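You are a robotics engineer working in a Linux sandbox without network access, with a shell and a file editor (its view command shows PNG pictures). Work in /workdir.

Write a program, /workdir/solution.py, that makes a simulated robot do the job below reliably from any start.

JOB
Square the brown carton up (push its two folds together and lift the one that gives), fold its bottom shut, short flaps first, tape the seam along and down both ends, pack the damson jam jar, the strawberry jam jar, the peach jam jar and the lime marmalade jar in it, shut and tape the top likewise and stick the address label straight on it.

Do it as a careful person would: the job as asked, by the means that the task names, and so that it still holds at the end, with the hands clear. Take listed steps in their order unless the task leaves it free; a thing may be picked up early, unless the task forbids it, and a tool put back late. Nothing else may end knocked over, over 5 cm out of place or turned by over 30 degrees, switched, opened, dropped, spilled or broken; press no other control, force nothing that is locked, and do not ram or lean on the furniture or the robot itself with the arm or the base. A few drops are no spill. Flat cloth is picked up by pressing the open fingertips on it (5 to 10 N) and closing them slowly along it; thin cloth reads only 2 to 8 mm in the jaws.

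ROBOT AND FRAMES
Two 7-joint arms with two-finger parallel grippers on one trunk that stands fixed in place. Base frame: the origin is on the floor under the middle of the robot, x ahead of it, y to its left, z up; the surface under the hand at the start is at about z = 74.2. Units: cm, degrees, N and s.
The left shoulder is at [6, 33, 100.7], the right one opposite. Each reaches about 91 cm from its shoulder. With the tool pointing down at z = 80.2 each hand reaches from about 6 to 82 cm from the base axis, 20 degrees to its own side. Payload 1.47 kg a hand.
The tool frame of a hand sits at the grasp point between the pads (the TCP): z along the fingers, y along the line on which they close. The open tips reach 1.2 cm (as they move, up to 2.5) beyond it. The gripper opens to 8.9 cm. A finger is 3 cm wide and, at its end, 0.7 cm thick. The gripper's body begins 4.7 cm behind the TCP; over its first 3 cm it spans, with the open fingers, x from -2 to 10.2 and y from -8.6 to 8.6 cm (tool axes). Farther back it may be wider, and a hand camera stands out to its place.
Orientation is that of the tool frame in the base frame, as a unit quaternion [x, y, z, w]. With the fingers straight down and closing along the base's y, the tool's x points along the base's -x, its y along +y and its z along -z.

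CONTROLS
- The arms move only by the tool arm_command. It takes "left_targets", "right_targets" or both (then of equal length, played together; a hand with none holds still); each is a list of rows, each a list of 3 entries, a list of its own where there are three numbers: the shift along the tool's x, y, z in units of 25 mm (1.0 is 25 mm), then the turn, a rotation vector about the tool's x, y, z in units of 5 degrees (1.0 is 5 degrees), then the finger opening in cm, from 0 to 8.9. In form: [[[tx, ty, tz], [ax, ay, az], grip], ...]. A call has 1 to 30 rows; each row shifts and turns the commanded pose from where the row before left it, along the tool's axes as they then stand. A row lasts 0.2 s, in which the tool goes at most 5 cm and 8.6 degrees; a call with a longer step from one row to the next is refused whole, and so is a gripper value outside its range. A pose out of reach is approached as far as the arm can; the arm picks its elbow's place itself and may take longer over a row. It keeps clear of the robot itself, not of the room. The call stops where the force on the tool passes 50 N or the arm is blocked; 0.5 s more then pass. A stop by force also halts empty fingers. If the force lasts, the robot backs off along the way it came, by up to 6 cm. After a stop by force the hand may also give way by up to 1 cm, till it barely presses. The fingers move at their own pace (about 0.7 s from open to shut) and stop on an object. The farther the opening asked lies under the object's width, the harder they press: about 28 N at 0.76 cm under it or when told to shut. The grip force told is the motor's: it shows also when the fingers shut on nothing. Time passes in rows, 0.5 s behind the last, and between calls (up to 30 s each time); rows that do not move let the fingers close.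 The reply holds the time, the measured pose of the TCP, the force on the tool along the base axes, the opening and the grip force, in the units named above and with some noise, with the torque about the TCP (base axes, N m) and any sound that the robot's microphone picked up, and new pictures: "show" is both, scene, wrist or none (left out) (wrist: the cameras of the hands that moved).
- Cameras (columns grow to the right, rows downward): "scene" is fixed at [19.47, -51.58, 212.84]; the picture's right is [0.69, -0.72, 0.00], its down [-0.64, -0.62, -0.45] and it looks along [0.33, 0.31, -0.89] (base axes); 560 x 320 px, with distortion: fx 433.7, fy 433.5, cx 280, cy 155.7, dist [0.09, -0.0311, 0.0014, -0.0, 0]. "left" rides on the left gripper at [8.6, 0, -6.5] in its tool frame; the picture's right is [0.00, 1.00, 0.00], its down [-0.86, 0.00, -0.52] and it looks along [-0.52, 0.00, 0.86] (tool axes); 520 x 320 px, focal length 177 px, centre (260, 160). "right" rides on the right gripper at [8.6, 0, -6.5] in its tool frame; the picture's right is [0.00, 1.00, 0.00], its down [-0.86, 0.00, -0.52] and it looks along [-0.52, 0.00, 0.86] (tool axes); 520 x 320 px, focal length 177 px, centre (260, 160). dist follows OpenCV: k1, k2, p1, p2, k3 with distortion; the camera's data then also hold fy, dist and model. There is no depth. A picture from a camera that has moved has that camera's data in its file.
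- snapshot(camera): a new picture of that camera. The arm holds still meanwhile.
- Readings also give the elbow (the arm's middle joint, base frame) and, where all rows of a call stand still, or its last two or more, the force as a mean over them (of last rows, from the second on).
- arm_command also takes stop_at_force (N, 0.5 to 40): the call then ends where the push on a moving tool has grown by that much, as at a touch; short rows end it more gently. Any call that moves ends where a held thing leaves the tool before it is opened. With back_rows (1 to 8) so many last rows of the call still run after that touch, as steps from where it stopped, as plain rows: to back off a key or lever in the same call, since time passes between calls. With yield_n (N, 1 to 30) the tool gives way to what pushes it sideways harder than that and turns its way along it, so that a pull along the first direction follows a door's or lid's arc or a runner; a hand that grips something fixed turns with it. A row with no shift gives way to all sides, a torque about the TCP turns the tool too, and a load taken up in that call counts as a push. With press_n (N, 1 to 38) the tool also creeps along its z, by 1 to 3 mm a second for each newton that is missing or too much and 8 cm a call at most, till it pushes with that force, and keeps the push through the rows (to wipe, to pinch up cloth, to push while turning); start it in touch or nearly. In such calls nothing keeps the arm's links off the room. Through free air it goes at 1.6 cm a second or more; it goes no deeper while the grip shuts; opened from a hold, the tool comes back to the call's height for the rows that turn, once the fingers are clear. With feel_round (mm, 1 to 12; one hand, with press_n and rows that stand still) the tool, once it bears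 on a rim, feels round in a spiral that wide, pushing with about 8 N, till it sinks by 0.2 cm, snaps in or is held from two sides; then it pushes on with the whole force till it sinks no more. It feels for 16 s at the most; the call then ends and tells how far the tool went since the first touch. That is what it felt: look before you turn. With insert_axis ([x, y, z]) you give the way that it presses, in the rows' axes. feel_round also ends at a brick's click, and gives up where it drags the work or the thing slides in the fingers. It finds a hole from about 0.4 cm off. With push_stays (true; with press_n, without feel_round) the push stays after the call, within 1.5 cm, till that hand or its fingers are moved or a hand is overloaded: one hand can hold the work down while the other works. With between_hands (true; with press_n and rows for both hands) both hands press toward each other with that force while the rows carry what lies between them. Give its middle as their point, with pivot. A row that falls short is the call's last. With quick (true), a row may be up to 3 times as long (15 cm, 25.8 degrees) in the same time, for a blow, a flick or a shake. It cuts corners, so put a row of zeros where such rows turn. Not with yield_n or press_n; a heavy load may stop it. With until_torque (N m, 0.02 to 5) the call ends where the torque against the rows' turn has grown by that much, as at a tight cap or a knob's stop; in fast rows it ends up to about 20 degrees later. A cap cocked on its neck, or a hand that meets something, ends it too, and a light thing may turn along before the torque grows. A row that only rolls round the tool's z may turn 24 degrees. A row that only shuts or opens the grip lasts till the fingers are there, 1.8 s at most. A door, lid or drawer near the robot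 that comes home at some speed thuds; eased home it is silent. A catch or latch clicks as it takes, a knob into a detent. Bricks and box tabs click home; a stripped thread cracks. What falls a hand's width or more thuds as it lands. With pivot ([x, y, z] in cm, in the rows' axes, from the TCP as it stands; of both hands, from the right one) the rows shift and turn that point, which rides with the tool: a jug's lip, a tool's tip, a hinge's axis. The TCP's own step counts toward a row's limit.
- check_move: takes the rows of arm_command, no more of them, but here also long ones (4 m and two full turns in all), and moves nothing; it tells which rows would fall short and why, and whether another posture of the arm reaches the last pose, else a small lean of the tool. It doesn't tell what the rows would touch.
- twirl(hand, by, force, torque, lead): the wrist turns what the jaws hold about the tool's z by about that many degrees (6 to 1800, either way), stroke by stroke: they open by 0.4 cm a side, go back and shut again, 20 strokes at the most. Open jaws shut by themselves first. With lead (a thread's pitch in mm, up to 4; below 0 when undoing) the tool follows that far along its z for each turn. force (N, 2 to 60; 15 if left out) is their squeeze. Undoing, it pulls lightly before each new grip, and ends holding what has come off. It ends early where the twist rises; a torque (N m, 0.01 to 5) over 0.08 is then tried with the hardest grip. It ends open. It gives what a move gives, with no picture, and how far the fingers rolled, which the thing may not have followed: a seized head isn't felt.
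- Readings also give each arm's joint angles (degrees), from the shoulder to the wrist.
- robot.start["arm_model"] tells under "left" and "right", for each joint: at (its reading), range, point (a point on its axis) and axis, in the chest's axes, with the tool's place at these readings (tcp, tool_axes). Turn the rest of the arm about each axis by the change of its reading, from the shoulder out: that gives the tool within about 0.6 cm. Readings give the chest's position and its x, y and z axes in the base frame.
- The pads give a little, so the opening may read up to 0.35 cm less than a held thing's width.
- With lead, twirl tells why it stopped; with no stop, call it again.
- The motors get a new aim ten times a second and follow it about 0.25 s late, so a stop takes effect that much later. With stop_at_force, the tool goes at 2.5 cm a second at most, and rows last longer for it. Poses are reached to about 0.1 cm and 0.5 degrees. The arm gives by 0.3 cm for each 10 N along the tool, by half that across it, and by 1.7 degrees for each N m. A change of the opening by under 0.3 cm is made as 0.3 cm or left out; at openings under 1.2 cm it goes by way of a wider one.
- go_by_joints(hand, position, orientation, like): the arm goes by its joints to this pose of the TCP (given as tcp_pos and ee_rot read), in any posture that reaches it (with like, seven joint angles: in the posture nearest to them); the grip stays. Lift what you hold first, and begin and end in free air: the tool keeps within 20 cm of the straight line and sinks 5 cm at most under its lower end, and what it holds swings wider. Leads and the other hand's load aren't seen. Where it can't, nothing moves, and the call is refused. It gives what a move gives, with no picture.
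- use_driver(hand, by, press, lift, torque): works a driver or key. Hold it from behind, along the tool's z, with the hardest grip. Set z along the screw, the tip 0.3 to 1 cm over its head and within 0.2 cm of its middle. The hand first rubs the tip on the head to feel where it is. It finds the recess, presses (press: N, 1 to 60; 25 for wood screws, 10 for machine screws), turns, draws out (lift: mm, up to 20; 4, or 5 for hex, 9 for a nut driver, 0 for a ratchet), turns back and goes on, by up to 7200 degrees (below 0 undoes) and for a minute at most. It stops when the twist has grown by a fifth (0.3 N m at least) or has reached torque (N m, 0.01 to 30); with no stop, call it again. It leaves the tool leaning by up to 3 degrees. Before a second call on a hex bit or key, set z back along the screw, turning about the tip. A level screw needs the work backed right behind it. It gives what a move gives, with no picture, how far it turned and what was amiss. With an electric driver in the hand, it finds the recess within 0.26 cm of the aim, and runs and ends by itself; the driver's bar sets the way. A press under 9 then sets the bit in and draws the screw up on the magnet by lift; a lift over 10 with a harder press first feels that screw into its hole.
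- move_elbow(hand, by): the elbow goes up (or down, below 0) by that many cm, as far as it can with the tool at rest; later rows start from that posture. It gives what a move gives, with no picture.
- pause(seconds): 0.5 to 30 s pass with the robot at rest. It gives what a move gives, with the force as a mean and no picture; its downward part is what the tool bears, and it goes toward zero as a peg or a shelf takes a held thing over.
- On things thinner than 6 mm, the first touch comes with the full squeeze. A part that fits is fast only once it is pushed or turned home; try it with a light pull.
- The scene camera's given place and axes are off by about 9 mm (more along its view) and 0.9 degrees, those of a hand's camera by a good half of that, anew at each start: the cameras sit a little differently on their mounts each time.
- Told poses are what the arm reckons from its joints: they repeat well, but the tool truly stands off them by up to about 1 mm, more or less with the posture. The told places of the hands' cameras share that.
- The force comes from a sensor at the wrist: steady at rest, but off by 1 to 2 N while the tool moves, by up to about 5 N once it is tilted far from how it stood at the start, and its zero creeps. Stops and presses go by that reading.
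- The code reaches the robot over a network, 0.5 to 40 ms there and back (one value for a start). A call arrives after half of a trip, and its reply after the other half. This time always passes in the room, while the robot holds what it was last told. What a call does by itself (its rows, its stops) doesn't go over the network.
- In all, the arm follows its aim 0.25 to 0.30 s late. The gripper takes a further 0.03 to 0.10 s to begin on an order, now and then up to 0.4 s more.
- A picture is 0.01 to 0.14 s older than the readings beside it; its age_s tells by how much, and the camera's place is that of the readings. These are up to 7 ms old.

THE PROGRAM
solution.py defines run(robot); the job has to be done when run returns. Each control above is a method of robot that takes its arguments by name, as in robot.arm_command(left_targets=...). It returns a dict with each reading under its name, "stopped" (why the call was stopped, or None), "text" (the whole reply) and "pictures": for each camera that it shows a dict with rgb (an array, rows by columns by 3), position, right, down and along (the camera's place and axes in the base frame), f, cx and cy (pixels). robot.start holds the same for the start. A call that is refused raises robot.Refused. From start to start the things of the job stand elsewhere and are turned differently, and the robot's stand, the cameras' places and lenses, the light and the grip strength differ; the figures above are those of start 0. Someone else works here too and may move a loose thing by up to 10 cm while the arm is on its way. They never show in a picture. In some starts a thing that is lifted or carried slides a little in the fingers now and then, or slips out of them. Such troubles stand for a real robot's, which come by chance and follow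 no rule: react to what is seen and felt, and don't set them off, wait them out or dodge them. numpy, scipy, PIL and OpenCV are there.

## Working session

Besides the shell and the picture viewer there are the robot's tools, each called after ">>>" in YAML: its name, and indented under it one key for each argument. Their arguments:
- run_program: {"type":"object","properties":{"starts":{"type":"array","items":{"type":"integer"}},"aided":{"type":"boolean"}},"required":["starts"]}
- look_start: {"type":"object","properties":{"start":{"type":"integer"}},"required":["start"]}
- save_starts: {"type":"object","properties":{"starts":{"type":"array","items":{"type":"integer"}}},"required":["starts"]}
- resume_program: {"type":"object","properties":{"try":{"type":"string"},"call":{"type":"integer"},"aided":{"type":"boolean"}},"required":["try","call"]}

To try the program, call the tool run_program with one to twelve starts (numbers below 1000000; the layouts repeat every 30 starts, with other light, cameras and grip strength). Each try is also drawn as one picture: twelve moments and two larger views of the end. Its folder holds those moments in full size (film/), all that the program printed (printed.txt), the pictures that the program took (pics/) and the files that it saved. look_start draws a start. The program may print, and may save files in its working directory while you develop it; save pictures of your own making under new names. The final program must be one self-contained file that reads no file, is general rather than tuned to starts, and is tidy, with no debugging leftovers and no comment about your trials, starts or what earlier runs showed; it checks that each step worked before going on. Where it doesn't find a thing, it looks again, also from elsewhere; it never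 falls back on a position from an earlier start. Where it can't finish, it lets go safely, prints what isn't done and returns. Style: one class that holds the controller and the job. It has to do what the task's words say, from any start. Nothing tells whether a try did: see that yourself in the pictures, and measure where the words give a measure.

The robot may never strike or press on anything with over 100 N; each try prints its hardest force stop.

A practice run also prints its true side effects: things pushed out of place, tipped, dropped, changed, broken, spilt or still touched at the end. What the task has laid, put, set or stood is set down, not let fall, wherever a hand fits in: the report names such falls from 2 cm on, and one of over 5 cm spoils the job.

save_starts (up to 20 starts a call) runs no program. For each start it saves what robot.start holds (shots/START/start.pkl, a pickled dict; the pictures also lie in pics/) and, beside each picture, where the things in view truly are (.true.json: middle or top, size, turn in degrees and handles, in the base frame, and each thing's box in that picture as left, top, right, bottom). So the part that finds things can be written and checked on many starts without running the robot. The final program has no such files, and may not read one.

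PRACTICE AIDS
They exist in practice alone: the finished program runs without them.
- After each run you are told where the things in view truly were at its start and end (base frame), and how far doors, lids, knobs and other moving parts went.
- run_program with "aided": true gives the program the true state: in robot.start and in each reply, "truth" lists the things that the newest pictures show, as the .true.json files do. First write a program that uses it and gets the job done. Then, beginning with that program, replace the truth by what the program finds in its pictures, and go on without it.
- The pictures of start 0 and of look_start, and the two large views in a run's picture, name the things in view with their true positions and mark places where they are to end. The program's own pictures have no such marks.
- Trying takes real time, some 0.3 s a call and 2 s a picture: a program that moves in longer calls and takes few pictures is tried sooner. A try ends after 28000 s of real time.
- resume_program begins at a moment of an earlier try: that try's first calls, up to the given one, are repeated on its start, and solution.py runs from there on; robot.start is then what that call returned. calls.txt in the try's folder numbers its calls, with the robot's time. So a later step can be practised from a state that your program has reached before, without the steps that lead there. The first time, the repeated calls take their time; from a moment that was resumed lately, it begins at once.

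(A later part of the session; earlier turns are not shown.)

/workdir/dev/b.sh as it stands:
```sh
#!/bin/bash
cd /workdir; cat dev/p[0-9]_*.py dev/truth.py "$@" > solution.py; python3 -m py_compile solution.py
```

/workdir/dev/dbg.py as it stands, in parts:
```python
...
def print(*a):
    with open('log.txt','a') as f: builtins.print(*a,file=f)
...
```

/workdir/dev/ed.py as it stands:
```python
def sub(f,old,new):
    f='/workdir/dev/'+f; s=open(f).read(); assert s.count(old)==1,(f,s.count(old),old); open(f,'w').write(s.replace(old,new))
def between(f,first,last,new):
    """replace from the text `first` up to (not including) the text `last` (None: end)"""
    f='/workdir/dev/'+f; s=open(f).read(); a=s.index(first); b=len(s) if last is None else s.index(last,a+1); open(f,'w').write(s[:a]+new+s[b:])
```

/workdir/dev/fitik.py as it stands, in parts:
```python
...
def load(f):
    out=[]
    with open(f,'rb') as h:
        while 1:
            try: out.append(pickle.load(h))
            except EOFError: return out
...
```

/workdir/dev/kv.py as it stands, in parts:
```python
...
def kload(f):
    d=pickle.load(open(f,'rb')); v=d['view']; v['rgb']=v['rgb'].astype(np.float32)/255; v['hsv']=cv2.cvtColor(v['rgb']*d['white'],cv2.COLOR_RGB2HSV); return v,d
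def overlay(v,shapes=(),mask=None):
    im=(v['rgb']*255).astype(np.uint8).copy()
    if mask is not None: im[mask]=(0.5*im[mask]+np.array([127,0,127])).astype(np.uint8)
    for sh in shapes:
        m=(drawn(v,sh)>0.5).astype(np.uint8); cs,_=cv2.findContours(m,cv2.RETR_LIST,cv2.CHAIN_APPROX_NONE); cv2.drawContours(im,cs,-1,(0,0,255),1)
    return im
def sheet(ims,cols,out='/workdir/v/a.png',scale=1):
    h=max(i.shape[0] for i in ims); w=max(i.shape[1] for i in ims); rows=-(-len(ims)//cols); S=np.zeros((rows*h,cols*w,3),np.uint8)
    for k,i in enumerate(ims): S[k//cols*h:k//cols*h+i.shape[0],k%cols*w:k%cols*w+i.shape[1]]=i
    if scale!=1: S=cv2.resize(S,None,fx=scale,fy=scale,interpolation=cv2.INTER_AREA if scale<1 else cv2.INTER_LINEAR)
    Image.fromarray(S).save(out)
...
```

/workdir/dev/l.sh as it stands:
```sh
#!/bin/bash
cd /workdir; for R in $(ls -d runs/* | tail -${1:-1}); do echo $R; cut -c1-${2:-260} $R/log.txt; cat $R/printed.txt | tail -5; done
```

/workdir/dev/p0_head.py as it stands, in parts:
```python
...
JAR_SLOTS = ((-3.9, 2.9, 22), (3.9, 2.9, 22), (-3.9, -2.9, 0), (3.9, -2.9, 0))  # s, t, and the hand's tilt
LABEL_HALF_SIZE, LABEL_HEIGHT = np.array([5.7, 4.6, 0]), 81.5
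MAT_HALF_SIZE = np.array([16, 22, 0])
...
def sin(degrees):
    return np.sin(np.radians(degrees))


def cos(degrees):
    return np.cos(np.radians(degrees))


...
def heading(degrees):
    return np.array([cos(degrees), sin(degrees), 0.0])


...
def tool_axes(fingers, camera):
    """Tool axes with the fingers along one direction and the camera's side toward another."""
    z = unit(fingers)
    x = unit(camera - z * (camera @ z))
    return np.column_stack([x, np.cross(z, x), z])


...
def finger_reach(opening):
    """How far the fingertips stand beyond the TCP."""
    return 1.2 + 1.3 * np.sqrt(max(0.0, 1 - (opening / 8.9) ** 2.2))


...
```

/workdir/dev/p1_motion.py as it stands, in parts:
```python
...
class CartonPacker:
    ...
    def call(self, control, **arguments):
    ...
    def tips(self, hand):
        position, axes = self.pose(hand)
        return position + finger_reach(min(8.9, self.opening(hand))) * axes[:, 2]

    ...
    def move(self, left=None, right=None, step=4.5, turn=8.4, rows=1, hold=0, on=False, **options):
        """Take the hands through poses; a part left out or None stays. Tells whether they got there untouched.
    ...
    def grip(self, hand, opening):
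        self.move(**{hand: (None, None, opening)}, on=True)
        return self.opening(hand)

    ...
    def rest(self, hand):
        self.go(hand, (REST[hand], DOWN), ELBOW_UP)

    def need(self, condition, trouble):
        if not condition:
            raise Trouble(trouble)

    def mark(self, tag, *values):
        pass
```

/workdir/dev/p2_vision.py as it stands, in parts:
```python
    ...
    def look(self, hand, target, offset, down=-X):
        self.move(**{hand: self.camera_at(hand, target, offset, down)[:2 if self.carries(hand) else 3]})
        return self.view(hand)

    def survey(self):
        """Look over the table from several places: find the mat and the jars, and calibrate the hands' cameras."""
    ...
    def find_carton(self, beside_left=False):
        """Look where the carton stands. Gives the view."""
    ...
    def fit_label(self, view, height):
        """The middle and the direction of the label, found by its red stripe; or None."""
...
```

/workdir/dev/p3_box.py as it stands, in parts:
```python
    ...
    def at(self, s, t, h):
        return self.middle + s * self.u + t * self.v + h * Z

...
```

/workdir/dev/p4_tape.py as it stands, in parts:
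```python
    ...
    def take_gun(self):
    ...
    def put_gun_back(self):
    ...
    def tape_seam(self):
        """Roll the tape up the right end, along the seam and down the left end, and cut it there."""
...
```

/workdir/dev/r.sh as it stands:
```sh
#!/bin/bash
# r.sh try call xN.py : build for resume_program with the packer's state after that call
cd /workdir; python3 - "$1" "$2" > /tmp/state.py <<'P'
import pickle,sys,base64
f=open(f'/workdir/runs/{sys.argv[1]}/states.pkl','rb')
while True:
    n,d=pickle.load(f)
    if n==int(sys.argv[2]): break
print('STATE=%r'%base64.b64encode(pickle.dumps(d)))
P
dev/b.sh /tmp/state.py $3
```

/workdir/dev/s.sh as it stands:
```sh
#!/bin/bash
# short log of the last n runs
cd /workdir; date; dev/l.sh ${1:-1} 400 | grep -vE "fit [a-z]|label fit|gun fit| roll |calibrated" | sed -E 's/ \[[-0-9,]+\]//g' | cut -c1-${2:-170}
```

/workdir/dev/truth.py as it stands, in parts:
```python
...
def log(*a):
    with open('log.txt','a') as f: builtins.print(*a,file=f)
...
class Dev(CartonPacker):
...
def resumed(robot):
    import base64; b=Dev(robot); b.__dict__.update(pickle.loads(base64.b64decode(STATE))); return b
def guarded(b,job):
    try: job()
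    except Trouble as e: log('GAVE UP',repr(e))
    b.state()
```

View /workdir/v/a.png

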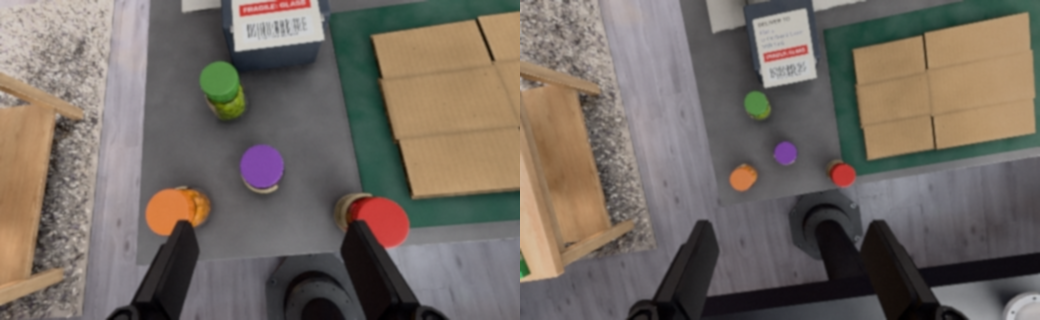

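```bash
cd /workdir && cat dev/dry.py dev/dryjob.py
```

```text
"""Kinematic dry run: dry.py [starts...]; prints reach, joint and clearance trouble per step."""
import glob,sys,pickle,json,os
src=''.join(open(f).read() for f in sorted(glob.glob('/workdir/dev/p[0-9]_*.py'))); exec(src); exec(open('/workdir/dev/kin.py').read())
np.set_printoptions(precision=1,suppress=True,linewidth=200)
def grid(xs,ys,zs): return np.array(np.meshgrid(xs,ys,zs)).reshape(3,-1).T
def hand_points(w):
    r=finger_reach(w); L=5+3.6*w/8.9
    return np.vstack([grid([-1.5,1.5],[-w/2-.7,w/2+.7],[r]),grid([-1.5,1.5],[-w/2-1.2,w/2+1.2],[r-3]),grid([-1.8,1.8],[-L,L],[-4.3,-6]),grid([-2.3,2.3],[-5.2,0,5.2],[-4.7]),
      grid([-3.75,3.75],[-4,0,4],[-9,-14]),grid([7,10.2],[-4.5,0,4.5],[-5.5,-9]),grid([-6],[-2,2],[-9,-12])])
def box_sd(P,c,half,yaw=0):
    q=np.abs((P-c)@turned(Z,yaw))-half; return np.linalg.norm(np.maximum(q,0),axis=1)+np.minimum(q.max(1),0)
def cyl_sd(P,c,r,h):
    q=np.c_[np.linalg.norm((P-c)[:,:2],axis=1)-r,np.abs(P[:,2]-c[2])-h]; return np.linalg.norm(np.maximum(q,0),axis=1)+np.minimum(q.max(1),0)
class Fake:
    class Refused(Exception): pass
    def __init__(s,k):
        s.k=k; s.start=pickle.load(open(f'/workdir/shots/{k}/start.pkl','rb')); s.T={}
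        for f in glob.glob(f'/workdir/shots/{k}/pics/*.true.json'): s.T.update({t['name']:t for t in json.load(open(f))['things']})
        s.arm={h:Arm(s.start['arm_model'][h],np.array(s.start['chest position']),np.array(s.start['chest axes'])) for h in HANDS}
        s.q={h:s.arm[h].q0.copy() for h in HANDS}; s.cmd={h:s.arm[h].fk(s.q[h])[:2] for h in HANDS}; s.w={h:8.88 for h in HANDS}; s.worst={}; s.calls=0; s.time=0
        s.jars={n:np.array(s.T[n]['centre']) for n in JARS if n in s.T}; s.mat=None; s.gun=None
    def note(s,key,v):
        if v<s.worst.get(key,1e9): s.worst[key]=v
    def cloud(s,h):
        p,R,P,A=s.arm[h].fk(s.q[h]); H=p+hand_points(s.w[h])@R.T
        links=np.vstack([np.linspace(P[1],P[3],6),np.linspace(P[3],P[4],8),np.linspace(P[4],P[6],3),np.linspace(P[6],p-14*R[:,2],3)])
        if h=='right' and s.gun is not None and s.w[h]==0:
            G=np.vstack([[[9.3+5.35*cos(a),-2.7+5.35*sin(a),z] for a in range(0,360,30) for z in (-2.6,0,3.2)],grid([19.3],[2.1,4.5],[-2.6,3.2]),grid([-10,-6],[-1,1],[-1.2,1.8])]); H=np.vstack([H,p+G@(R@s.gun).T])
        return np.vstack([H,links]),np.r_[np.zeros(len(H)),np.full(len(links),4.8)]
    def check(s,hands):
        C={h:s.cloud(h) for h in HANDS}
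        for h in hands:
            p,R=s.cmd[h]; a=h[0].upper(); P,r=C[h]; q=np.degrees(s.q[h]); lo,hi=np.degrees(s.arm[h].lo),np.degrees(s.arm[h].hi)
            s.note(a+' reach',reach_left_over(h,(p,R))-2); s.note(a+' near',np.linalg.norm(p-24.7*R[:,2]-SHOULDER[h])-21.5)
            for j in range(7): s.note(a+' J%d'%(j+1),min(q[j]-lo[j],hi[j]-q[j])/5-(5 if j in (0,2,4) else 2 if j==6 else 1))
            s.note(a+' torso',(box_sd(P,np.array([-18,0,100]),[8.5,9,60])-r).min()-3.5)
            if s.mat is None: continue
            on=P[:,0]>s.mat[0]-18-r
            if on.any(): s.note(a+' table',(P[on,2]-r[on]).min()-74+0.7)
            for n,c in s.jars.items(): s.note(a+' '+n.split()[0],(cyl_sd(P,c,2.5,3.1)-r).min()-1.0)
            l=s.T.get('address label')
            if l: s.note(a+' feeder',(box_sd(P,np.array(l['centre'])+[1,0,-3.7],[6.7,5.5,3.8])-r).min()-1.0)
            s.note(a+' board',(((P-s.mat-[18,0,0])@[-0.73,0,0.68])-r).min()-1); s.note(a+' stand',(box_sd(P,s.mat+[33,45,8],[15,25,10])-r).min()-1)
        D=np.linalg.norm(C['left'][0][:,None]-C['right'][0][None],axis=2)-C['left'][1][:,None]-C['right'][1][None]; s.note('arms',D.min()-1.5)
        if os.environ.get('PAIR') and D.min()<1.5: i,j=np.unravel_index(D.argmin(),D.shape); print(i,len(D),j,D.shape[1],C['left'][0][i],C['right'][0][j],D.min())
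    def reply(s):
        r=dict(stopped=None,text='',pictures={}); s.calls+=1
        for h in HANDS:
            r.update({h+'_tcp_pos':s.cmd[h][0],h+'_ee_rot':Rotation.from_matrix(s.cmd[h][1]).as_quat(),h+'_gripper_width':s.w[h],h+'_contact_force':np.zeros(3),h+'_torque':np.zeros(3),h+'_joint angles':np.degrees(s.q[h]),h+'_elbow':s.arm[h].fk(s.q[h])[2][3]})
        return r
    def arm_command(s,**kw):
        if 'stop_at_force' in kw and s.b.stance=='flat': kw={k:[[[x*0.28 for x in r[0]],r[1],r[2]] for r in v] if 'targets' in k else v for k,v in kw.items()}
        T={h:kw[h+'_targets'] for h in HANDS if h+'_targets' in kw}; n=len(next(iter(T.values()))); s.time+=0.2*n+0.5
        for i in range(n):
            for h in T:
                t,a,w=T[h][i]; p,R=s.cmd[h]; assert np.linalg.norm(t)<=2.0001 and (np.linalg.norm(a)*5<=8.6 or np.hypot(a[0],a[1])<1e-6),(t,a); assert 0<=w<=8.9
                s.cmd[h]=p+R@np.array(t)*2.5,R@cv2.Rodrigues(np.radians(np.array(a)*5))[0]; s.w[h]=w
                if h=='right' and w>0: s.gun=None
                s.q[h],e=s.arm[h].ik(*s.cmd[h],s.q[h],iters=12,center=0.15); s.note(h[0].upper()+' ik',(0.02-e)*30)
            if i%2 or i==n-1: s.check(T)
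        return s.reply()
    def go_by_joints(s,hand,position,orientation,like):
        s.cmd[hand]=np.array(position),Rotation.from_quat(orientation).as_matrix(); A=s.arm[hand]; q,e=A.ik(*s.cmd[hand],np.radians(like))
        for k in range(15):
            p,R,P,X_=A.fk(q); n=np.linalg.svd(np.vstack([np.cross(X_,p-P).T/30,X_.T]))[2][-1]; q,e=A.ik(*s.cmd[hand],q+0.5*n*(n@(np.radians(like)-q)))
        q0=s.q[hand]
        for f in [1]: s.q[hand]=q0+(q-q0)*f; s.check([hand]); P,r=s.cloud(hand); s.note(hand[0].upper()+' go box',(box_sd(P,s.b.middle,[10.4,7.4,5],bearing(s.b.u))-r).min()-3)
        s.time+=3; return s.reply()
    def move_elbow(s,hand,by):
        A=s.arm[hand]
        for k in range(60):
            p,R,P,X_=A.fk(s.q[hand]); n=np.linalg.svd(np.vstack([np.cross(X_,p-P).T/30,X_.T]))[2][-1]; dz=A.fk(s.q[hand]+0.02*n)[2][3,2]-P[3,2]
            if abs(dz)<0.01: break
            s.q[hand]=A.ik(*s.cmd[hand],s.q[hand]+0.05*n*np.sign(dz))[0]
        return s.reply()
    def pause(s,seconds): s.time+=seconds; return s.reply()
    def check_move(s,**kw): return dict(text='')
class Dry(CartonPacker):
    out=None; full=False
    def need(s,c,t): pass
    def check_hold(s): pass
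    def bear(s,*a,**k): return True
    def roll_along(s,side,st,f,free): s.move(right=[s.holding_gun(*{0:(11.6,a),90:(a,1.2),180:(-11.6,a)}[side],t) for a,t in st],step=2)
    def roll_round(s,c,first,t,free): s.move(right=s.holding_gun(*{0:(10.4,1.2),90:(-11.6,0)}[first],t[1]))
    def mark(s,tag,*values):
        if values: return
        bad={k:v for k,v in s.robot.worst.items() if v<0}; s.robot.worst={}
        if bad or s.full: s.out.append((tag,bad,[[int(x) for x in s.reading[h+'_joint angles']] for h in HANDS]))
    def view(s,hand,picture=None): s.mark('view '+s.stance); return None
    def calibrated(s,views): return views
    def fit_mat(s,view): s.robot.mat=np.r_[MATS[s.robot.k],MAT_TOP]; return s.robot.mat
    def fit_carton(s,view):
        if s.stance=='flat' and not s.seen:
            t=s.robot.T['brown carton inside']; u=heading(t['yaw']); s.seen=True; return np.r_[(np.array(t['top'])+4*np.cross(Z,u)+7*u)[:2],t['yaw'],0,0,0]
        return np.r_[s.middle[:2],bearing(s.u),0,s.splay]
    seen=False
    def fit_gun(s,view): return np.array([s.mat[0]+1.5,s.mat[1]-33,GUN_HEIGHT]),6
    def fit_jar(s,view,name,foot=TABLE_TOP): return s.robot.jars.get(name)
    def fit_label(s,view,height): l=s.robot.T['address label']; return np.array(l['centre']),l['yaw']+90
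    def find_gun_in_hand(s): s.gun_axes=turned(Y,-46.7); s.roller=s.gun_axes@[19.4,3.3,0.1]; s.robot.gun=s.gun_axes; return True
MATS=pickle.load(open('/workdir/dev/mats.pkl','rb'))
exec(open(os.environ.get('JOB','/workdir/dev/dryjob.py')).read())
if __name__=='__main__':
    from multiprocessing import Pool
    ks=[int(a) for a in sys.argv[1:]] or range(30)
    def safe(b):
        try: job(b)
        except Exception as e:
            import traceback; print('\nFAIL',b.robot.k,repr(e)[:80],[f.name for f in traceback.extract_tb(e.__traceback__)][2:],b.packed,b.jars,b.label,b.middle)
    def one(k):
        b=Dry(Fake(k)); b.robot.b=b; b.out=[]; b.full=bool(os.environ.get('FULL')); safe(b); b.mark('end'); return k,b.mat,b.out,b.robot.calls,b.robot.time
    res=Pool(2).map(one,ks)
    if len(ks)<=2:
        for k,m,out,n,t in res:
            print(k,m,n,'calls %.0f s'%t)
            for tag,bad,q in out: print('  ',tag,{a:round(float(v),1) for a,v in bad.items()},str(q).replace(' ',''))
    else:
        S={}
        for k,m,out,n,t in res:
            for tag,bad,q in out:
                for a,v in bad.items(): S.setdefault((tag,a),{}); S[tag,a][k]=min(v,S[tag,a].get(k,0))
        for (tag,a),d in S.items(): print(tag,'|',a,'| n=%d'%len(d),' '.join('%d:%.1f'%x for x in sorted(d.items(),key=lambda x:x[1])[:5]))
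def job(b):
    b.survey(); b.find_carton(); b.lay_out(); b.square_up(); b.turn_carton((0,1.4),'on flaps',15.8); b.mark('T1'); b.bottom_shut=True; b.set_carton(*b.working_place(),'on flaps')
    print(b.robot.k,'turn',(b.turning_place()-b.mat)[:2],'staged',flush=True); b.turn_over()
```

```bash
cd /workdir && git status 2>/dev/null | head -2; mv dev/p6_run.py dev/p7_run.py; cat > dev/p6_label.py <<'E'

    # ---------------------------------------------------------------- the label

    @staticmethod
    def holding_label(end, along, pitch, opening):
        """The left hand's pose with one fingertip over and one under the end of the label."""
        axes = tool_axes(cos(pitch) * along - sin(pitch) * Z, np.cross(Z, along))
        return end + LABEL_GRIP * along - finger_reach(0) * axes[:, 2], axes, opening

    def find_label(self):
        place = self.label[0] if self.label else self.mat + [10, 31, 7]
        for offset in ([-6, 0, 22], [-6, 0, 22], [-10, 0, 38], [-10, 15, 38]):
            found = self.fit_label(self.look('left', place, offset), LABEL_HEIGHT)
            if found and np.linalg.norm(found[0] - place) < 4:
                self.label = found
                return
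            place = found[0] if found else place
        self.need(False, 'the address label is not to be seen on its feeder')

    def take_label(self):
        self.find_label()
        along = heading(self.label[1])
        end = self.label[0] - LABEL_HALF_SIZE[0] * along
        self.move(left=[self.holding_label(end - 7 * along + 8 * Z, along, 25, 3), self.holding_label(end - 4 * along, along, 10, 3)])
        self.move(left=self.holding_label(end, along, 10, 3), stop_at_force=4)
        self.mark('at label')
        self.grip('left', 0)
        self.mark('label gripped')
        for up, back in ((1, 0), (2, 0), (3.5, 0.3), (5, 1), (8, 2)):
            self.move(left=self.holding_label(end + up * Z - back * along, along, 10, 0), step=0.5, hold=1)
            self.mark('peel')
E
python3 - <<'E'
exec(open('/workdir/dev/ed.py').read())
sub('p0_head.py',"LABEL_HALF_SIZE, LABEL_HEIGHT = np.array([5.7, 4.6, 0]), 81.5","LABEL_HALF_SIZE, LABEL_HEIGHT, LABEL_GRIP = np.array([5.7, 4.6, 0]), 81.5, 1.5")
E
cat > dev/x2.py <<'E'
def inspect(b):
    b.look('left',b.at(-10,0,3),-16*b.u+10*Z,-b.u); b.rest('left'); b.look('right',b.at(10,0,3),12*b.u+14*Z-6*b.v,-b.v); b.rest('right')
def run(robot):
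    b=resumed(robot); b.peek=('cut','at label','label gripped'); b.top_shut=True; b.splay=np.zeros(2)
    def job():
        b.take_gun(); b.tape_seam(); b.put_gun_back(); inspect(b); b.find_carton(); b.mark('TAPED')
        b.look('right',b.mat+[29,-5,12],[-28,0,14]); b.rest('right')
    guarded(b,job)
E
dev/r.sh 059_start0 386 dev/x2.py; sed -n 380,388p runs/059_start0/calls.txt | cut -c1-150
```

```text
380 731.8 s arm_command
381 732.7 s arm_command
382 733.7 s arm_command
383 735.1 s arm_command
384 735.2 s snapshot
385 739.1 s arm_command
386 739.1 s snapshot
387 741.0 s go_by_joints
388 742.7 s arm_command
```

>>> resume_program:
  try: "059_start0"
  call: 386
  aided: true

```text
start 0: the program ran to its end; ended at 751 s after 21 calls; force stops 4, the hardest at 62 N; side effects: jp gun is still touched; jp peach was dropped, not set down; picture: runs/060_start0/film.png
truly, at the start (base frame, cm): brown carton middle [60.0, -11.0, 74.4], turned -90.0 degrees; damson jam jar middle [53.1, 16.0, 77.1], turned -117.0 degrees; brown carton inside top [56.0, -11.0, 81.5], turned -90.0 degrees; strawberry jam jar middle [47.0, 5.7, 77.2], turned 133.0 degrees; peach jam jar middle [49.5, 25.4, 77.1], turned 138.0 degrees; lime marmalade jar middle [63.3, 19.9, 77.1], turned 174.0 degrees; address label middle [71.0, 13.0, 81.5], turned -90.0 degrees; brown carton left bottom flap middle [52.3, -8.0, 75.0], turned to 0.0 degrees (shut 90.0, open 0.0); brown carton front bottom flap middle [51.9, -11.0, 74.4], turned to 0.0 degrees (shut 90.0, open 0.0); brown carton back bottom flap middle [51.9, -25.0, 75.3], turned to 0.0 degrees (shut 90.0, open 0.0); brown carton left wall middle [60.0, -8.0, 75.0], turned to 2.0 degrees (shut 90.0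, open 0.0); brown carton back wall middle [60.0, -25.0, 75.3], turned to 178.0 degrees (shut 90.0, open 0.0); brown carton left top flap middle [67.7, -8.0, 75.0], turned to 0.0 degrees (shut 90.0, open 0.0); brown carton front top flap middle [68.1, -11.0, 74.4], turned to 0.0 degrees (shut 90.0, open 0.0); brown carton back top flap middle [68.1, -25.0, 75.3], turned to 0.0 degrees (shut 90.0, open 0.0)
truly, at the end (base frame, cm): brown carton middle [72.0, -18.2, 85.8], turned 7.0 degrees; damson jam jar middle [53.1, 16.0, 77.1], turned -117.0 degrees; brown carton inside top [71.1, -11.0, 89.7], turned 7.0 degrees; strawberry jam jar middle [47.0, 5.7, 77.2], turned 133.0 degrees; peach jam jar middle [65.7, -2.1, 77.3], turned -28.0 degrees; lime marmalade jar middle [75.8, -58.6, 76.5], turned 170.0 degrees; address label middle [71.0, 13.0, 81.5], turned -90.0 degrees; brown carton left wall middle [61.1, -12.3, 85.8], turned to 89.3 degrees (shut 90.0, open 0.0); red tape gun middle [65.3, -24.7, 91.6], turned -59.0 degrees; brown carton left top flap middle [60.3, -12.5, 78.1], turned to -12.2 degrees (shut 90.0, open 0.0); brown carton front bottom flap middle [72.0, -18.2, 94.0], turned to -1.2 degrees (shut 90.0, open 0.0); brown carton left bottom flap middle [64.4, -11.9, 91.0], turned to 72.3 degrees (shut 90.0, open 0.0); brown carton back wall middle [70.3, -3.9, 85.7], turned to 90.7 degrees (shut 90.0, open 0.0); brown carton front top flap middle [72.0, -18.2, 77.7], turned to 1.4 degrees (shut 90.0, open 0.0); brown carton right bottom flap middle [78.4, -10.1, 92.0], turned to 55.4 degrees (shut 90.0, open 0.0); brown carton back top flap middle [70.4, -4.8, 77.7], turned to 12.4 degrees (shut 90.0, open 0.0)
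truly, parts that move: brown carton left bottom flap turns from 90 (shut) to 0 (open) degrees: 0 at the start, 0 to 111.6 on the way, 72.3 at the end; brown carton front bottom flap turns from 90 (shut) to 0 (open) degrees: 0 at the start, -15.2 to 0.6 on the way, -1.2 at the end; brown carton back bottom flap turns from 90 (shut) to 0 (open) degrees: 0 at the start, -22.8 to 13.1 on the way, -6.1 at the end; brown carton left wall turns from 90 (shut) to 0 (open) degrees: 2 at the start, 2 to 135 on the way, 89.3 at the end; brown carton back wall turns from 90 (shut) to 0 (open) degrees: 178 at the start, 45 to 178 on the way, 90.7 at the end; brown carton left top flap turns from 90 (shut) to 0 (open) degrees: 0 at the start, -34.6 to 1.5 on the way, -12.2 at the end; brown carton front top flap turns from 90 (shut) to 0 (open) degrees: 0 at the start, -0.7 to 19.3 on the way, 1.4 at the end; brown carton back top flap turns from 90 (shut) to 0 (open) degrees: 0 at the start, -1.3 to 15.9 on the way, 12.4 at the end
```

View /workdir/runs/060_start0/film.png

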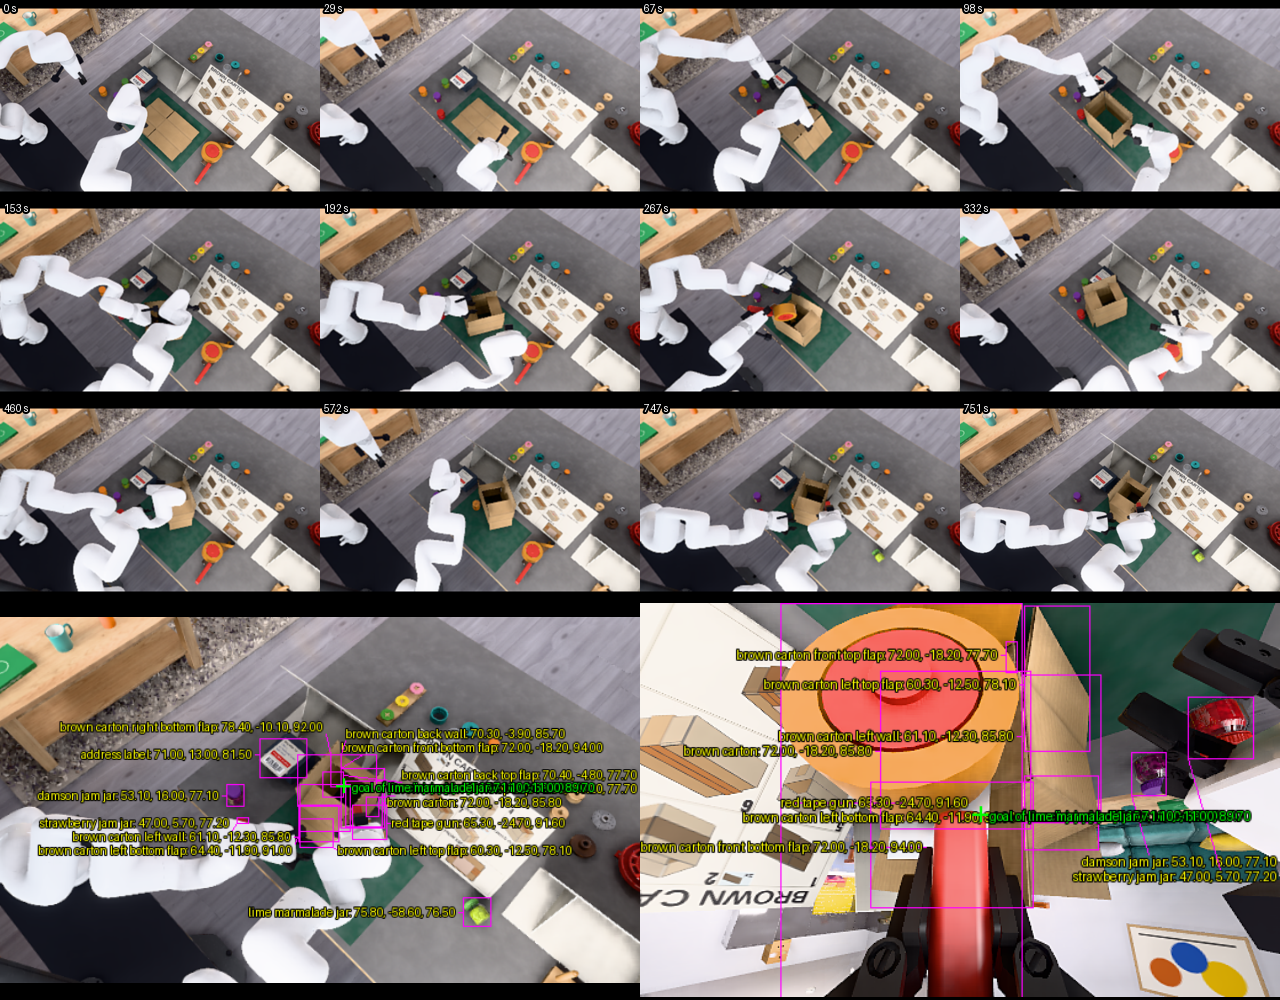

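```bash
cd /workdir; dev/s.sh 1 200 | head -20; ls runs/060_start0 runs/060_start0/film; head -c 600 runs/060_start0/calls.txt; sed -n 1,75p runs/059_start0/log.txt | grep -vE "fit [a-z]|label fit| roll |calibrated" | sed -E 's/ \[[-0-9,]+\]//g' | cut -c1-170
```

```text
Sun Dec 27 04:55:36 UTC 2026
runs/060_start0
394 at gun L[-5.1,-0.2,4.4] F[0.1,0.5,0.0] w3.6 R[20.9,-24.4,-3.6] F[0.7,0.7,0.1] w6.5
396 gun level L[-5.1,-0.2,4.4] F[0.3,0.5,-0.1] w3.6 R[18.6,-26.5,17.7] F[-0.1,-0.1,-3.6] w2.2 roller[31.9,-19.8,2.1]
397 gun in hand [50.07  0.4  -0.18] 0.99
400 gun in hand [51.58  0.66 -0.37] 0.99
GAVE UP Trouble('the roller does not bear on the carton')
      lw=89.3 lt=-12.2 fbo=-1.2 lbo=72.3 baw=90.7 ft=1.4 rbo=55.4 bat=12.4 | bc[10.2,8.6,6.6] lw[-2.0,6.3,6.6] baw[-0.2,18.6,6.5] 7.0
runs/060_start0:
calls.pkl
calls.txt
film
film.png
k389_right.pkl
k392_right.pkl
k397_right.pkl
k400_right.pkl
log.txt
pics
printed.txt
solution.py
states.pkl

runs/060_start0/film:
00_0s.png
01_29s.png
02_67s.png
03_98s.png
04_153s.png
05_192s.png
06_267s.png
07_332s.png
08_460s.png
09_572s.png
10_747s.png
11_751s.png
1 3.7 s go_by_joints
2 7.3 s go_by_joints
3 8.8 s arm_command
4 8.8 s snapshot
5 11.3 s go_by_joints
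6 13.0 s go_by_joints
7 13.0 s snapshot
8 13.0 s snapshot
9 15.5 s go_by_joints
10 19.0 s go_by_joints
11 19.0 s snapshot
12 19.0 s snapshot
13 21.6 s go_by_joints
14 23.8 s go_by_joints
15 23.8 s snapshot
16 23.8 s snapshot
17 28.9 s go_by_joints
18 30.4 s arm_command
19 30.4 s snapshot
20 32.3 s arm_command
21 33.9 s arm_command
22 35.4 s arm_command
23 36.4 s arm_command
24 38.5 s arm_command
25 38.5 s snapshot
26 42.9 s arm_command
27 44.5 s arm_command
28 45.2 s arm_command
29 46.7 s arm_c16 mat [ 60.83 -17.96  74.2 ]
16 gun fit [ 62.87 -48.22   4.87] 0.83
19 carton fit [ 59.9  -18.18 -89.4    0.     0.     0.  ] 0.96
23 dragged L[-54.4,-21.3,36.0] F[0.0,0.0,0.1] w8.9 R[3.4,-2.9,6.1] F[0.3,-0.4,0.0] w7.0
25 carton fit [ 57.64 -21.1  -90.55   0.     0.     0.  ] 0.96
30 floor L[-18.8,-0.0,-0.5] F[-0.1,0.1,0.1] w0.0 R[19.0,-0.1,-0.5] F[0.2,-0.6,0.0] w0.0
32 flat L[-17.8,0.3,-0.4] F[-11.7,-0.7,3.0] w0.0 R[18.0,-0.1,0.5] F[11.5,0.2,0.2] w0.0 span 35.77
34 lifted L[-17.7,0.6,-0.4] F[-23.6,-2.6,7.2] w0.0 R[17.7,-0.1,3.6] F[20.2,0.2,2.2] w0.0 span 35.65
35 lifted L[-17.4,0.8,-0.4] F[-29.2,-3.2,7.4] w0.0 R[17.5,0.0,3.8] F[27.1,-1.1,7.5] w0.0 span 35.21
36 eased L[-17.4,0.3,-0.4] F[-7.6,0.9,2.4] w0.0 R[17.6,-0.0,3.7] F[6.9,0.1,1.0] w0.0
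37 arc L[-10.3,0.3,-0.4] F[-6.8,-0.9,2.9] w0.0 R[12.0,0.5,12.8] F[2.6,-0.1,8.1] w0.0
39 over L[-23.9,0.1,23.4] F[0.0,-0.4,0.5] w0.0 R[2.3,0.2,9.7] F[1.0,-0.5,2.8] w0.0
41 released L[-23.9,0.2,23.4] F[0.1,-0.2,0.3] w0.0 R[9.5,0.3,25.0] F[0.3,-0.4,-0.2] w0.0
      baw=88.9 babo=0.0 bat=-0.0 rw=91.1 rbo=-0.0 rt=-0.0 lw=91.1 lbo=0.0 lt=-0.0 | bc[-1.4,0.2,-0.3] baw[-1.7,0.2,14.0] rw[8.6,0.3,6.8] lw[-11.8,0.2,6.8] -90.0
44 carton fit [ 57.81 -19.44 -90.03   0.26  -0.    -0.02] 0.95
      true [58.0,-19.5,81.6] -90.3 wall 91.1
49 clamped L[-10.4,0.9,1.2] F[-9.4,0.1,1.4] w0.0 R[10.7,0.7,1.2] F[10.7,0.4,1.3] w0.0
50 turned L[-10.6,1.3,3.6] F[-10.3,-0.5,0.4] w0.0 R[10.5,1.1,3.6] F[11.1,0.2,0.8] w0.0
52 down L[-10.6,1.3,-0.5] F[-13.1,-1.9,7.7] w0.0 R[10.5,1.3,-0.6] F[10.9,0.6,6.9] w0.0
      rw=88.4 lw=88.4 lbo=0.0 rbo=-0.0 rt=-0.0 lt=-0.0 baw=91.7 babo=0.0 bat=0.5 | bc[-0.2,-7.3,0.0] rw[10.0,0.1,0.0] lw[-10.3,-0.2,0.0] baw[0.0,7.1,0.0] -89.0
59 carton fit [ 52.25 -12.94 -88.87  -1.18   0.07  -0.04] 0.92
      true [52.4,-12.9,85.8] -88.6 wall 88.2
61 pinched L[-49.2,-13.3,23.7] F[-0.3,0.2,0.1] w0.0 R[-0.1,-7.1,7.6] F[0.6,-0.0,0.6] w0.4
66 carton fit [ 59.92 -19.15 -38.25  -5.21   0.04  -0.05] 0.94
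      true [60.0,-19.1,85.8] -38.2 wall 86.4
67 short ready L[-13.5,-0.0,8.9] F[0.4,0.4,0.0] w0.0 R[13.5,0.5,9.2] F[0.3,-0.4,0.1] w0.0
68 short over L[-5.7,0.0,4.5] F[3.0,0.6,3.6] w0.0 R[5.3,0.7,3.7] F[-1.8,-0.6,6.3] w0.0
71 short released L[-14.4,6.0,17.1] F[0.3,0.3,-0.6] w0.0 R[6.5,0.5,13.7] F[-0.0,-0.4,-0.4] w0.0
      rbo=63.9 babo=0.0 fbo=-0.1 rw=89.5 lbo=61.2 baw=90.5 lw=89.5 rt=-0.0 bat=0.4 | bc[-1.0,-7.1,0.0] rw[9.4,0.0,0.0] baw[-0.8,7.3,0.0] lw[-11.1,0.1,0.0] -38.0
74 shorts held L[-13.2,7.2,13.1] F[0.5,0.2,0.4] w4.0 R[-0.0,-2.4,4.4] F[-0.5,0.2,3.6] w7.6
76 pinched L[-7.0,7.2,9.5] F[0.7,0.4,-0.1] w0.4 R[-0.0,-2.4,4.3] F[-0.7,0.1,3.4] w7.6
77 far flap L[-7.0,3.0,7.6] F[0.7,0.6,2.2] w0.4 R[-0.0,-2.5,4.3] F[-0.5,-1.0,3.2] w7.6
79 near ready L[-7.0,2.9,7.6] F[0.4,0.7,3.8] w0.4 R[-2.0,-10.7,9.2] F[0.3,-0.3,0.2] w0.0
80 near flap L[-7.0,3.4,7.6] F[1.0,3.9,2.5] w0.4 R[-1.9,-2.5,6.8] F[-0.1,-3.4,3.8] w0.0
81 near held L[-7.0,3.2,7.6] F[2.4,3.1,2.1] w0.4 R[4.6,-2.2,5.8] F[-0.3,-2.7,7.8] w0.0
85 over L[-4.9,0.1,10.7] F[0.7,0.6,0.4] w8.9 R[4.6,-2.2,5.7] F[0.4,-1.5,6.5] w0.0
86 hold L[-5.0,-0.1,6.4] F[1.1,0.2,6.4] w3.6 R[4.6,-2.2,5.6] F[0.8,-0.5,4.6] w0.0
91 shut L[-5.0,-0.1,6.0] F[0.7,0.3,16.9] w3.6 R[4.6,-12.2,17.3] F[0.7,-0.3,0.5] w0.0
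      lbo=90.0 fbo=90.3 babo=90.3 lw=89.2 baw=90.8 rbo=90.0 lt=-0.0 rw=89.2 ft=0.3 | bc[-0.6,-7.0,0.0] lw[-11.0,-0.2,0.0] baw[-0.8,7.3,0.0] rw[9.5,0.4,0.0] -36.0
94 carton fit [ 59.09 -18.66 -36.06  -0.59   0.     0.  ] 0.97
      true [59.4,-18.6,85.8] -36.6 wall 89.2
97 gun fit [ 62.84 -48.32   5.06] 0.85
100 gun fit [ 62.8  -48.4    4.83] 0.9
102 at gun L[-4.0,0.2,6.0] F[0.7,0.3,17.1] w3.6 R[18.8,-25.9,-10.2] F[0.8,-0.1,-0.3] w6.5
104 gun level L[-4.0,0.2,6.0] F[-0.9,0.2,17.9] w3.6 R[16.4,-27.5,10.9] F[0.3,-0.3,-4.0] w2.2
105 gun in hand [49.48  0.48 -0.19] 0.99
108 gun in hand [48.87  0.56 -0.37] 0.98
```

```bash
cd /workdir
python3 - <<'E'
import json,glob,numpy as np,pickle
M=pickle.load(open('dev/mats.pkl','rb'))
for k in range(30):
    T={}
    for f in glob.glob(f'shots/{k}/pics/*.true.json'): T.update({t['name']:t for t in json.load(open(f))['things']})
    l=np.array(T['address label']['centre']); out=[]
    for n in T:
        if n.endswith(' jar'):
            d=np.array(T[n]['centre'])-l
            if -32<d[0]<0 and -7<d[1]<9: out.append(d[:2].round().tolist())
    print(k,np.round(M[k]),l[:2],T['address label']['yaw'],out)
E
```

```text
0 [ 61. -18.] [71. 13.] -90.0 [[-18.0, 3.0], [-8.0, 7.0]]
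1 [ 56. -23.] [66.  8.] -90.0 [[-24.0, 7.0], [-22.0, -2.0], [-9.0, -3.0]]
2 [ 66. -23.] [76.  8.] -90.0 [[-20.0, 3.0], [-18.0, -6.0], [-11.0, -6.0]]
3 [ 56. -23.] [68.4  7. ] -92.0 [[-24.0, 3.0], [-12.0, -1.0]]
4 [ 61. -18.] [71. 13.] -90.0 [[-18.0, 1.0], [-10.0, -2.0]]
5 [ 56. -28.] [66.  3.] -90.0 [[-17.0, 1.0], [-25.0, -4.0], [-10.0, -1.0]]
6 [ 61. -13.] [71. 18.] -90.0 [[-12.0, -4.0]]
7 [ 66. -23.] [76.  8.] -90.0 [[-19.0, -1.0], [-9.0, 3.0], [-9.0, -5.0]]
8 [ 61. -28.] [69.2  2.4] -89.0 [[-16.0, 1.0]]
9 [ 61. -33.] [71. -2.] -90.0 [[-18.0, -1.0], [-9.0, 2.0]]
10 [ 66. -13.] [74.9 17.6] -87.0 [[-21.0, 2.0], [-11.0, 5.0], [-11.0, -3.0]]
11 [ 61. -28.] [71.2  2.6] -87.0 [[-13.0, -3.0], [-13.0, 6.0]]
12 [ 66. -18.] [74.  12.6] -83.0 [[-18.0, -6.0], [-16.0, 3.0]]
13 [ 71. -23.] [79.7  7.5] -88.0 [[-18.0, 6.0], [-20.0, -6.0], [-11.0, -2.0]]
14 [ 56. -18.] [66. 13.] -90.0 [[-17.0, 7.0], [-20.0, -2.0], [-11.0, -2.0]]
15 [ 66. -33.] [73.8 -1.8] -82.0 [[-23.0, 7.0], [-22.0, -1.0], [-14.0, 2.0]]
16 [ 66. -23.] [75.2  8.2] -85.0 [[-22.0, 8.0], [-23.0, -4.0], [-12.0, -3.0]]
17 [ 61. -28.] [71.  3.] -90.0 [[-13.0, 0.0], [-22.0, 2.0]]
18 [ 61. -28.] [71.2  3.8] -86.0 [[-18.0, -2.0], [-11.0, 7.0]]
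19 [ 76. -18.] [86. 13.] -90.0 [[-21.0, 8.0], [-21.0, -2.0], [-12.0, -3.0]]
20 [ 71. -33.] [80.7 -0.5] -89.0 [[-21.0, 5.0], [-22.0, -4.0], [-11.0, -2.0]]
21 [ 66. -18.] [74.9 11.9] -92.0 [[-22.0, 0.0], [-14.0, -4.0]]
22 [ 71. -23.] [81.  8.] -90.0 [[-21.0, 0.0], [-13.0, -4.0]]
23 [ 61. -18.] [71. 13.] -90.0 [[-19.0, 7.0], [-11.0, -4.0], [-21.0, -4.0]]
24 [ 66. -13.] [76. 18.] -90.0 [[-12.0, -4.0]]
25 [ 66. -13.] [75. 19.] -90.0 [[-21.0, -6.0], [-20.0, 2.0], [-11.0, -4.0]]
26 [ 66. -18.] [76. 13.] -90.0 [[-10.0, 4.0], [-21.0, -6.0]]
27 [ 66. -13.] [76. 18.] -90.0 [[-22.0, 6.0], [-10.0, -1.0], [-18.0, -2.0]]
28 [ 71. -33.] [79.4 -0.8] -87.0 [[-20.0, -5.0]]
29 [ 56. -28.] [64.7  4.3] -82.0 [[-15.0, 2.0], [-23.0, -2.0], [-14.0, -6.0]]
```

```bash
cd /workdir && cat > dev/x3.py <<'E'
def lab(b,tag,side=None):
    if side is not None:
        p=b.tips('left')+4*side; n=np.cross(Z,side)
        b.look('right',p-2*Z,-20*n+5*Z+2*side,-Z)
    else: b.call('snapshot',camera='scene')
    log(tag,b.ncall,b.T().get('address label'))
def run(robot):
    b=Dev(robot)
    def job():
        b.survey(); b.find_carton(); b.find_label()
        along=heading(b.label[1]); end=b.label[0]-LABEL_HALF_SIZE[0]*along; H=b.holding_label
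        b.u,b.v,b.middle0=along,np.cross(Z,along),b.middle; b.middle=end
        b.move(left=[H(end-5*along+9*Z,along,30,3),H(end-3*along+0.3*Z,along,20,3)])
        b.move(left=H(end,along,20,3),stop_at_force=4); b.mark('at label'); lab(b,'at',along)
        b.grip('left',0); b.mark('gripped'); lab(b,'gripped',along)
        for up,back in ((1,0),(2,0),(3.5,0.3),(5,1),(8,2)):
            b.move(left=H(end+up*Z-back*along,along,20,0),step=0.5,hold=2); b.mark('peel'); lab(b,'peel',along)
        b.move(left=H(end+14*Z-10*along,along,20,0),step=2); b.mark('away'); lab(b,'away',along)
        b.move(left=H(end+14*Z-10*along,along,35,0),step=2); b.mark('away'); lab(b,'away',along)
    guarded(b,job)
E
dev/b.sh dev/x3.py
```

```text
(no output)
```

>>> run_program:
  starts: [28]
  aided: true

```text
start 28: the program ran to its end; ended at 69 s after 52 calls; force stops 0; side effects: jp label is still touched; picture: runs/061_start28/film.png
truly, at the start (base frame, cm): brown carton middle [66.8, -31.1, 74.4], turned -98.0 degrees; damson jam jar middle [59.6, -5.8, 77.1], turned 28.0 degrees; brown carton inside top [62.8, -30.6, 81.5], turned -98.0 degrees; strawberry jam jar middle [58.4, 11.2, 77.1], turned -7.0 degrees; peach jam jar middle [68.8, 10.1, 77.1], turned -137.0 degrees; lime marmalade jar middle [67.8, -8.7, 77.1], turned -176.0 degrees; address label middle [79.4, -0.8, 81.5], turned -87.0 degrees; brown carton left bottom flap middle [59.5, -27.1, 75.0], turned to 0.0 degrees (shut 90.0, open 0.0); brown carton front bottom flap middle [58.7, -30.0, 74.4], turned to 0.0 degrees (shut 90.0, open 0.0); brown carton back bottom flap middle [56.8, -43.9, 75.3], turned to 0.0 degrees (shut 90.0, open 0.0); brown carton left wall middle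 [67.2, -28.1, 75.0], turned to 2.0 degrees (shut 90.0, open 0.0); label feeder middle [82.0, -0.7, 77.7], turned -87.0 degrees
truly, at the end (base frame, cm): brown carton middle [67.6, -28.3, 74.4], turned -96.0 degrees; damson jam jar middle [59.6, -5.8, 77.1], turned 28.0 degrees; brown carton inside top [63.7, -27.9, 81.5], turned -96.0 degrees; strawberry jam jar middle [58.4, 11.2, 77.1], turned -7.0 degrees; peach jam jar middle [68.8, 10.1, 77.1], turned -137.0 degrees; lime marmalade jar middle [67.8, -8.7, 77.1], turned -176.0 degrees; address label middle [68.1, -1.5, 92.5], turned -86.0 degrees; brown carton left wall middle [67.9, -25.3, 75.0], turned to 2.0 degrees (shut 90.0, open 0.0); brown carton left top flap middle [75.6, -26.0, 75.0], turned to 0.4 degrees (shut 90.0, open 0.0); brown carton left bottom flap middle [60.2, -24.5, 75.0], turned to 0.0 degrees (shut 90.0, open 0.0); brown carton front top flap middle [75.7, -29.1, 74.4], turned to 0.0 degrees (shut 90.0, open 0.0); label feeder middle [82.0, -0.7, 77.7], turned -87.0 degrees; brown carton front bottom flap middle [59.5, -27.4, 74.4], turned to -0.0 degrees (shut 90.0, open 0.0); brown carton back wall middle [66.2, -42.2, 75.3], turned to 178.0 degrees (shut 90.0, open 0.0); brown carton back top flap middle [74.3, -43.0, 75.3], turned to 0.0 degrees (shut 90.0, open 0.0); biscuit press leaflet middle [100.6, -9.0, 87.3], turned 90.0 degrees
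truly, parts that move: brown carton left bottom flap turns from 90 (shut) to 0 (open) degrees: 0 at the start, 0 to 0 on the way, 0 at the end; brown carton front bottom flap turns from 90 (shut) to 0 (open) degrees: 0 at the start, 0 to 0 on the way, -0 at the end; brown carton back bottom flap turns from 90 (shut) to 0 (open) degrees: 0 at the start, 0 to 0 on the way, 0 at the end; brown carton left wall turns from 90 (shut) to 0 (open) degrees: 2 at the start, 2 to 2 on the way, 2 at the end; brown carton back wall turns from 90 (shut) to 0 (open) degrees: 178 at the start, 178 to 178 on the way, 178 at the end; brown carton left top flap turns from 90 (shut) to 0 (open) degrees: 0 at the start, 0 to 0.4 on the way, 0.4 at the end; brown carton front top flap turns from 90 (shut) to 0 (open) degrees: 0 at the start, 0 to 0.3 on the way, 0 at the end; brown carton back top flap turns from 90 (shut) to 0 (open) degrees: 0 at the start, 0 to 0 on the way, 0 at the end
```

```bash
cd /workdir && dev/l.sh 1 250 | grep -v "fit [a-z]" | sed -E "s/'name': 'address label', //; s/, 'box.*//; s/R\[.*//" ; python3 - <<'E'
exec(open('dev/kv.py').read())
fs=sorted(glob.glob('runs/061_start28/k*right*'))[-9:]
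print(fs)
sheet([overlay(kload(f)[0]) for f in fs],3)
E
```

```text
runs/061_start28
16 calibrated [-0.1  -0.61 -0.5  -0.05  0.1  -0.72] [ 0.03  0.48  0.6  -0.05 -0.32 -0.12]
16 mat [ 71.11 -32.99  74.2 ]
16 gun fit [ 71.97 -67.55   2.74] 0.86
16 label fit None 0
16 label fit [79.42 -0.8   3.7 ] 0.98
19 carton fit [ 65.83 -38.43 -97.32   0.     0.     0.  ] 0.97
21 carton fit [ 65.7  -38.37 -97.37   0.     0.     0.  ] 0.96
23 label fit [79.37 -0.8   3.55] 0.98
25 at label L[1.5,0.1,-0.0] F[0.6,0.5,0.6] w3.0 [80,84,-70,95,-2,-9,175] 
at 27 {'centre': [79.4, -0.8, 81.5], 'size': [9.2, 11.4, 0.0], 'yaw': -87.0, 'tilt': 0, 'foot_top_z': [81.4, 81.6]}
28 gripped L[1.6,0.1,0.5] F[1.8,0.5,3.9] w0.0 [80,85,-70,95,-2,-9,175] 
gripped 30 {'centre': [79.5, -0.8, 82.1], 'size': [9.2, 11.4, 0.0], 'yaw': -87.0, 'tilt': 0, 'foot_top_z': [81.5, 82.7]}
31 peel L[1.6,0.1,0.6] F[6.4,-0.1,0.2] w0.0 [79,83,-69,95,-2,-8,173] 
peel 33 {'centre': [79.3, -0.9, 82.2], 'size': [9.2, 11.4, 0.0], 'yaw': -86.0, 'tilt': 0, 'foot_top_z': [81.5, 82.9]}
34 peel L[1.6,-0.0,1.9] F[0.9,0.4,0.3] w0.0 [80,81,-69,95,-2,-8,173] 
peel 36 {'centre': [79.4, -0.9, 82.9], 'size': [9.2, 11.4, 0.0], 'yaw': -86.0, 'tilt': 14, 'foot_top_z': [81.5, 84.2]}
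37 peel L[1.2,-0.0,3.5] F[0.8,0.4,0.4] w0.0 [81,79,-69,97,-3,-8,171] 
peel 39 {'centre': [78.8, -1.0, 83.7], 'size': [9.2, 11.4, 0.0], 'yaw': -87.0, 'tilt': 24, 'foot_top_z': [81.5, 85.8]}
40 peel L[0.5,0.1,5.0] F[0.7,0.4,0.6] w0.0 [82,76,-70,99,-3,-8,169] 
peel 42 {'centre': [77.7, -0.9, 84.4], 'size': [9.2, 11.4, 0.0], 'yaw': -86.0, 'tilt': 34, 'foot_top_z': [81.5, 87.3]}
43 peel L[-0.6,0.0,8.1] F[0.5,0.2,0.2] w0.0 [85,72,-68,102,15,-8,149] 
peel 45 {'centre': [76.6, -1.0, 87.4], 'size': [9.2, 11.4, 0.0], 'yaw': -86.0, 'tilt': 34, 'foot_top_z': [84.4, 90.4]}
46 away L[-8.5,0.0,14.0] F[0.7,0.4,0.3] w0.0 [103,65,-76,118,16,-5,144] 
away 48 {'centre': [68.7, -1.5, 93.2], 'size': [9.2, 11.4, 0.0], 'yaw': -86.0, 'tilt': 35, 'foot_top_z': [90.2, 96.3]}
49 away L[-8.5,0.0,14.0] F[0.8,0.4,0.1] w0.0 [97,46,-70,113,7,7,138] 
away 51 {'centre': [68.1, -1.5, 92.5], 'size': [9.2, 11.4, 0.0], 'yaw': -86.0, 'tilt': 47, 'foot_top_z': [88.6, 96.5]}
      lw=2.0 lt=0.4 lbo=0.0 ft=0.0 fbo=-0.0 baw=178.0 bat=0.0 | bc[-7.7,-26.7,-7.1] lmj[-6.3,-7.2,-4.4] lw[-7.3,-23.7,-6.5] baw[-10.0,-40.5,-6.2] -96.0
['runs/061_start28/k027_right.pkl', 'runs/061_start28/k030_right.pkl', 'runs/061_start28/k033_right.pkl', 'runs/061_start28/k036_right.pkl', 'runs/061_start28/k039_right.pkl', 'runs/061_start28/k042_right.pkl', 'runs/061_start28/k045_right.pkl', 'runs/061_start28/k048_right.pkl', 'runs/061_start28/k051_right.pkl']
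```

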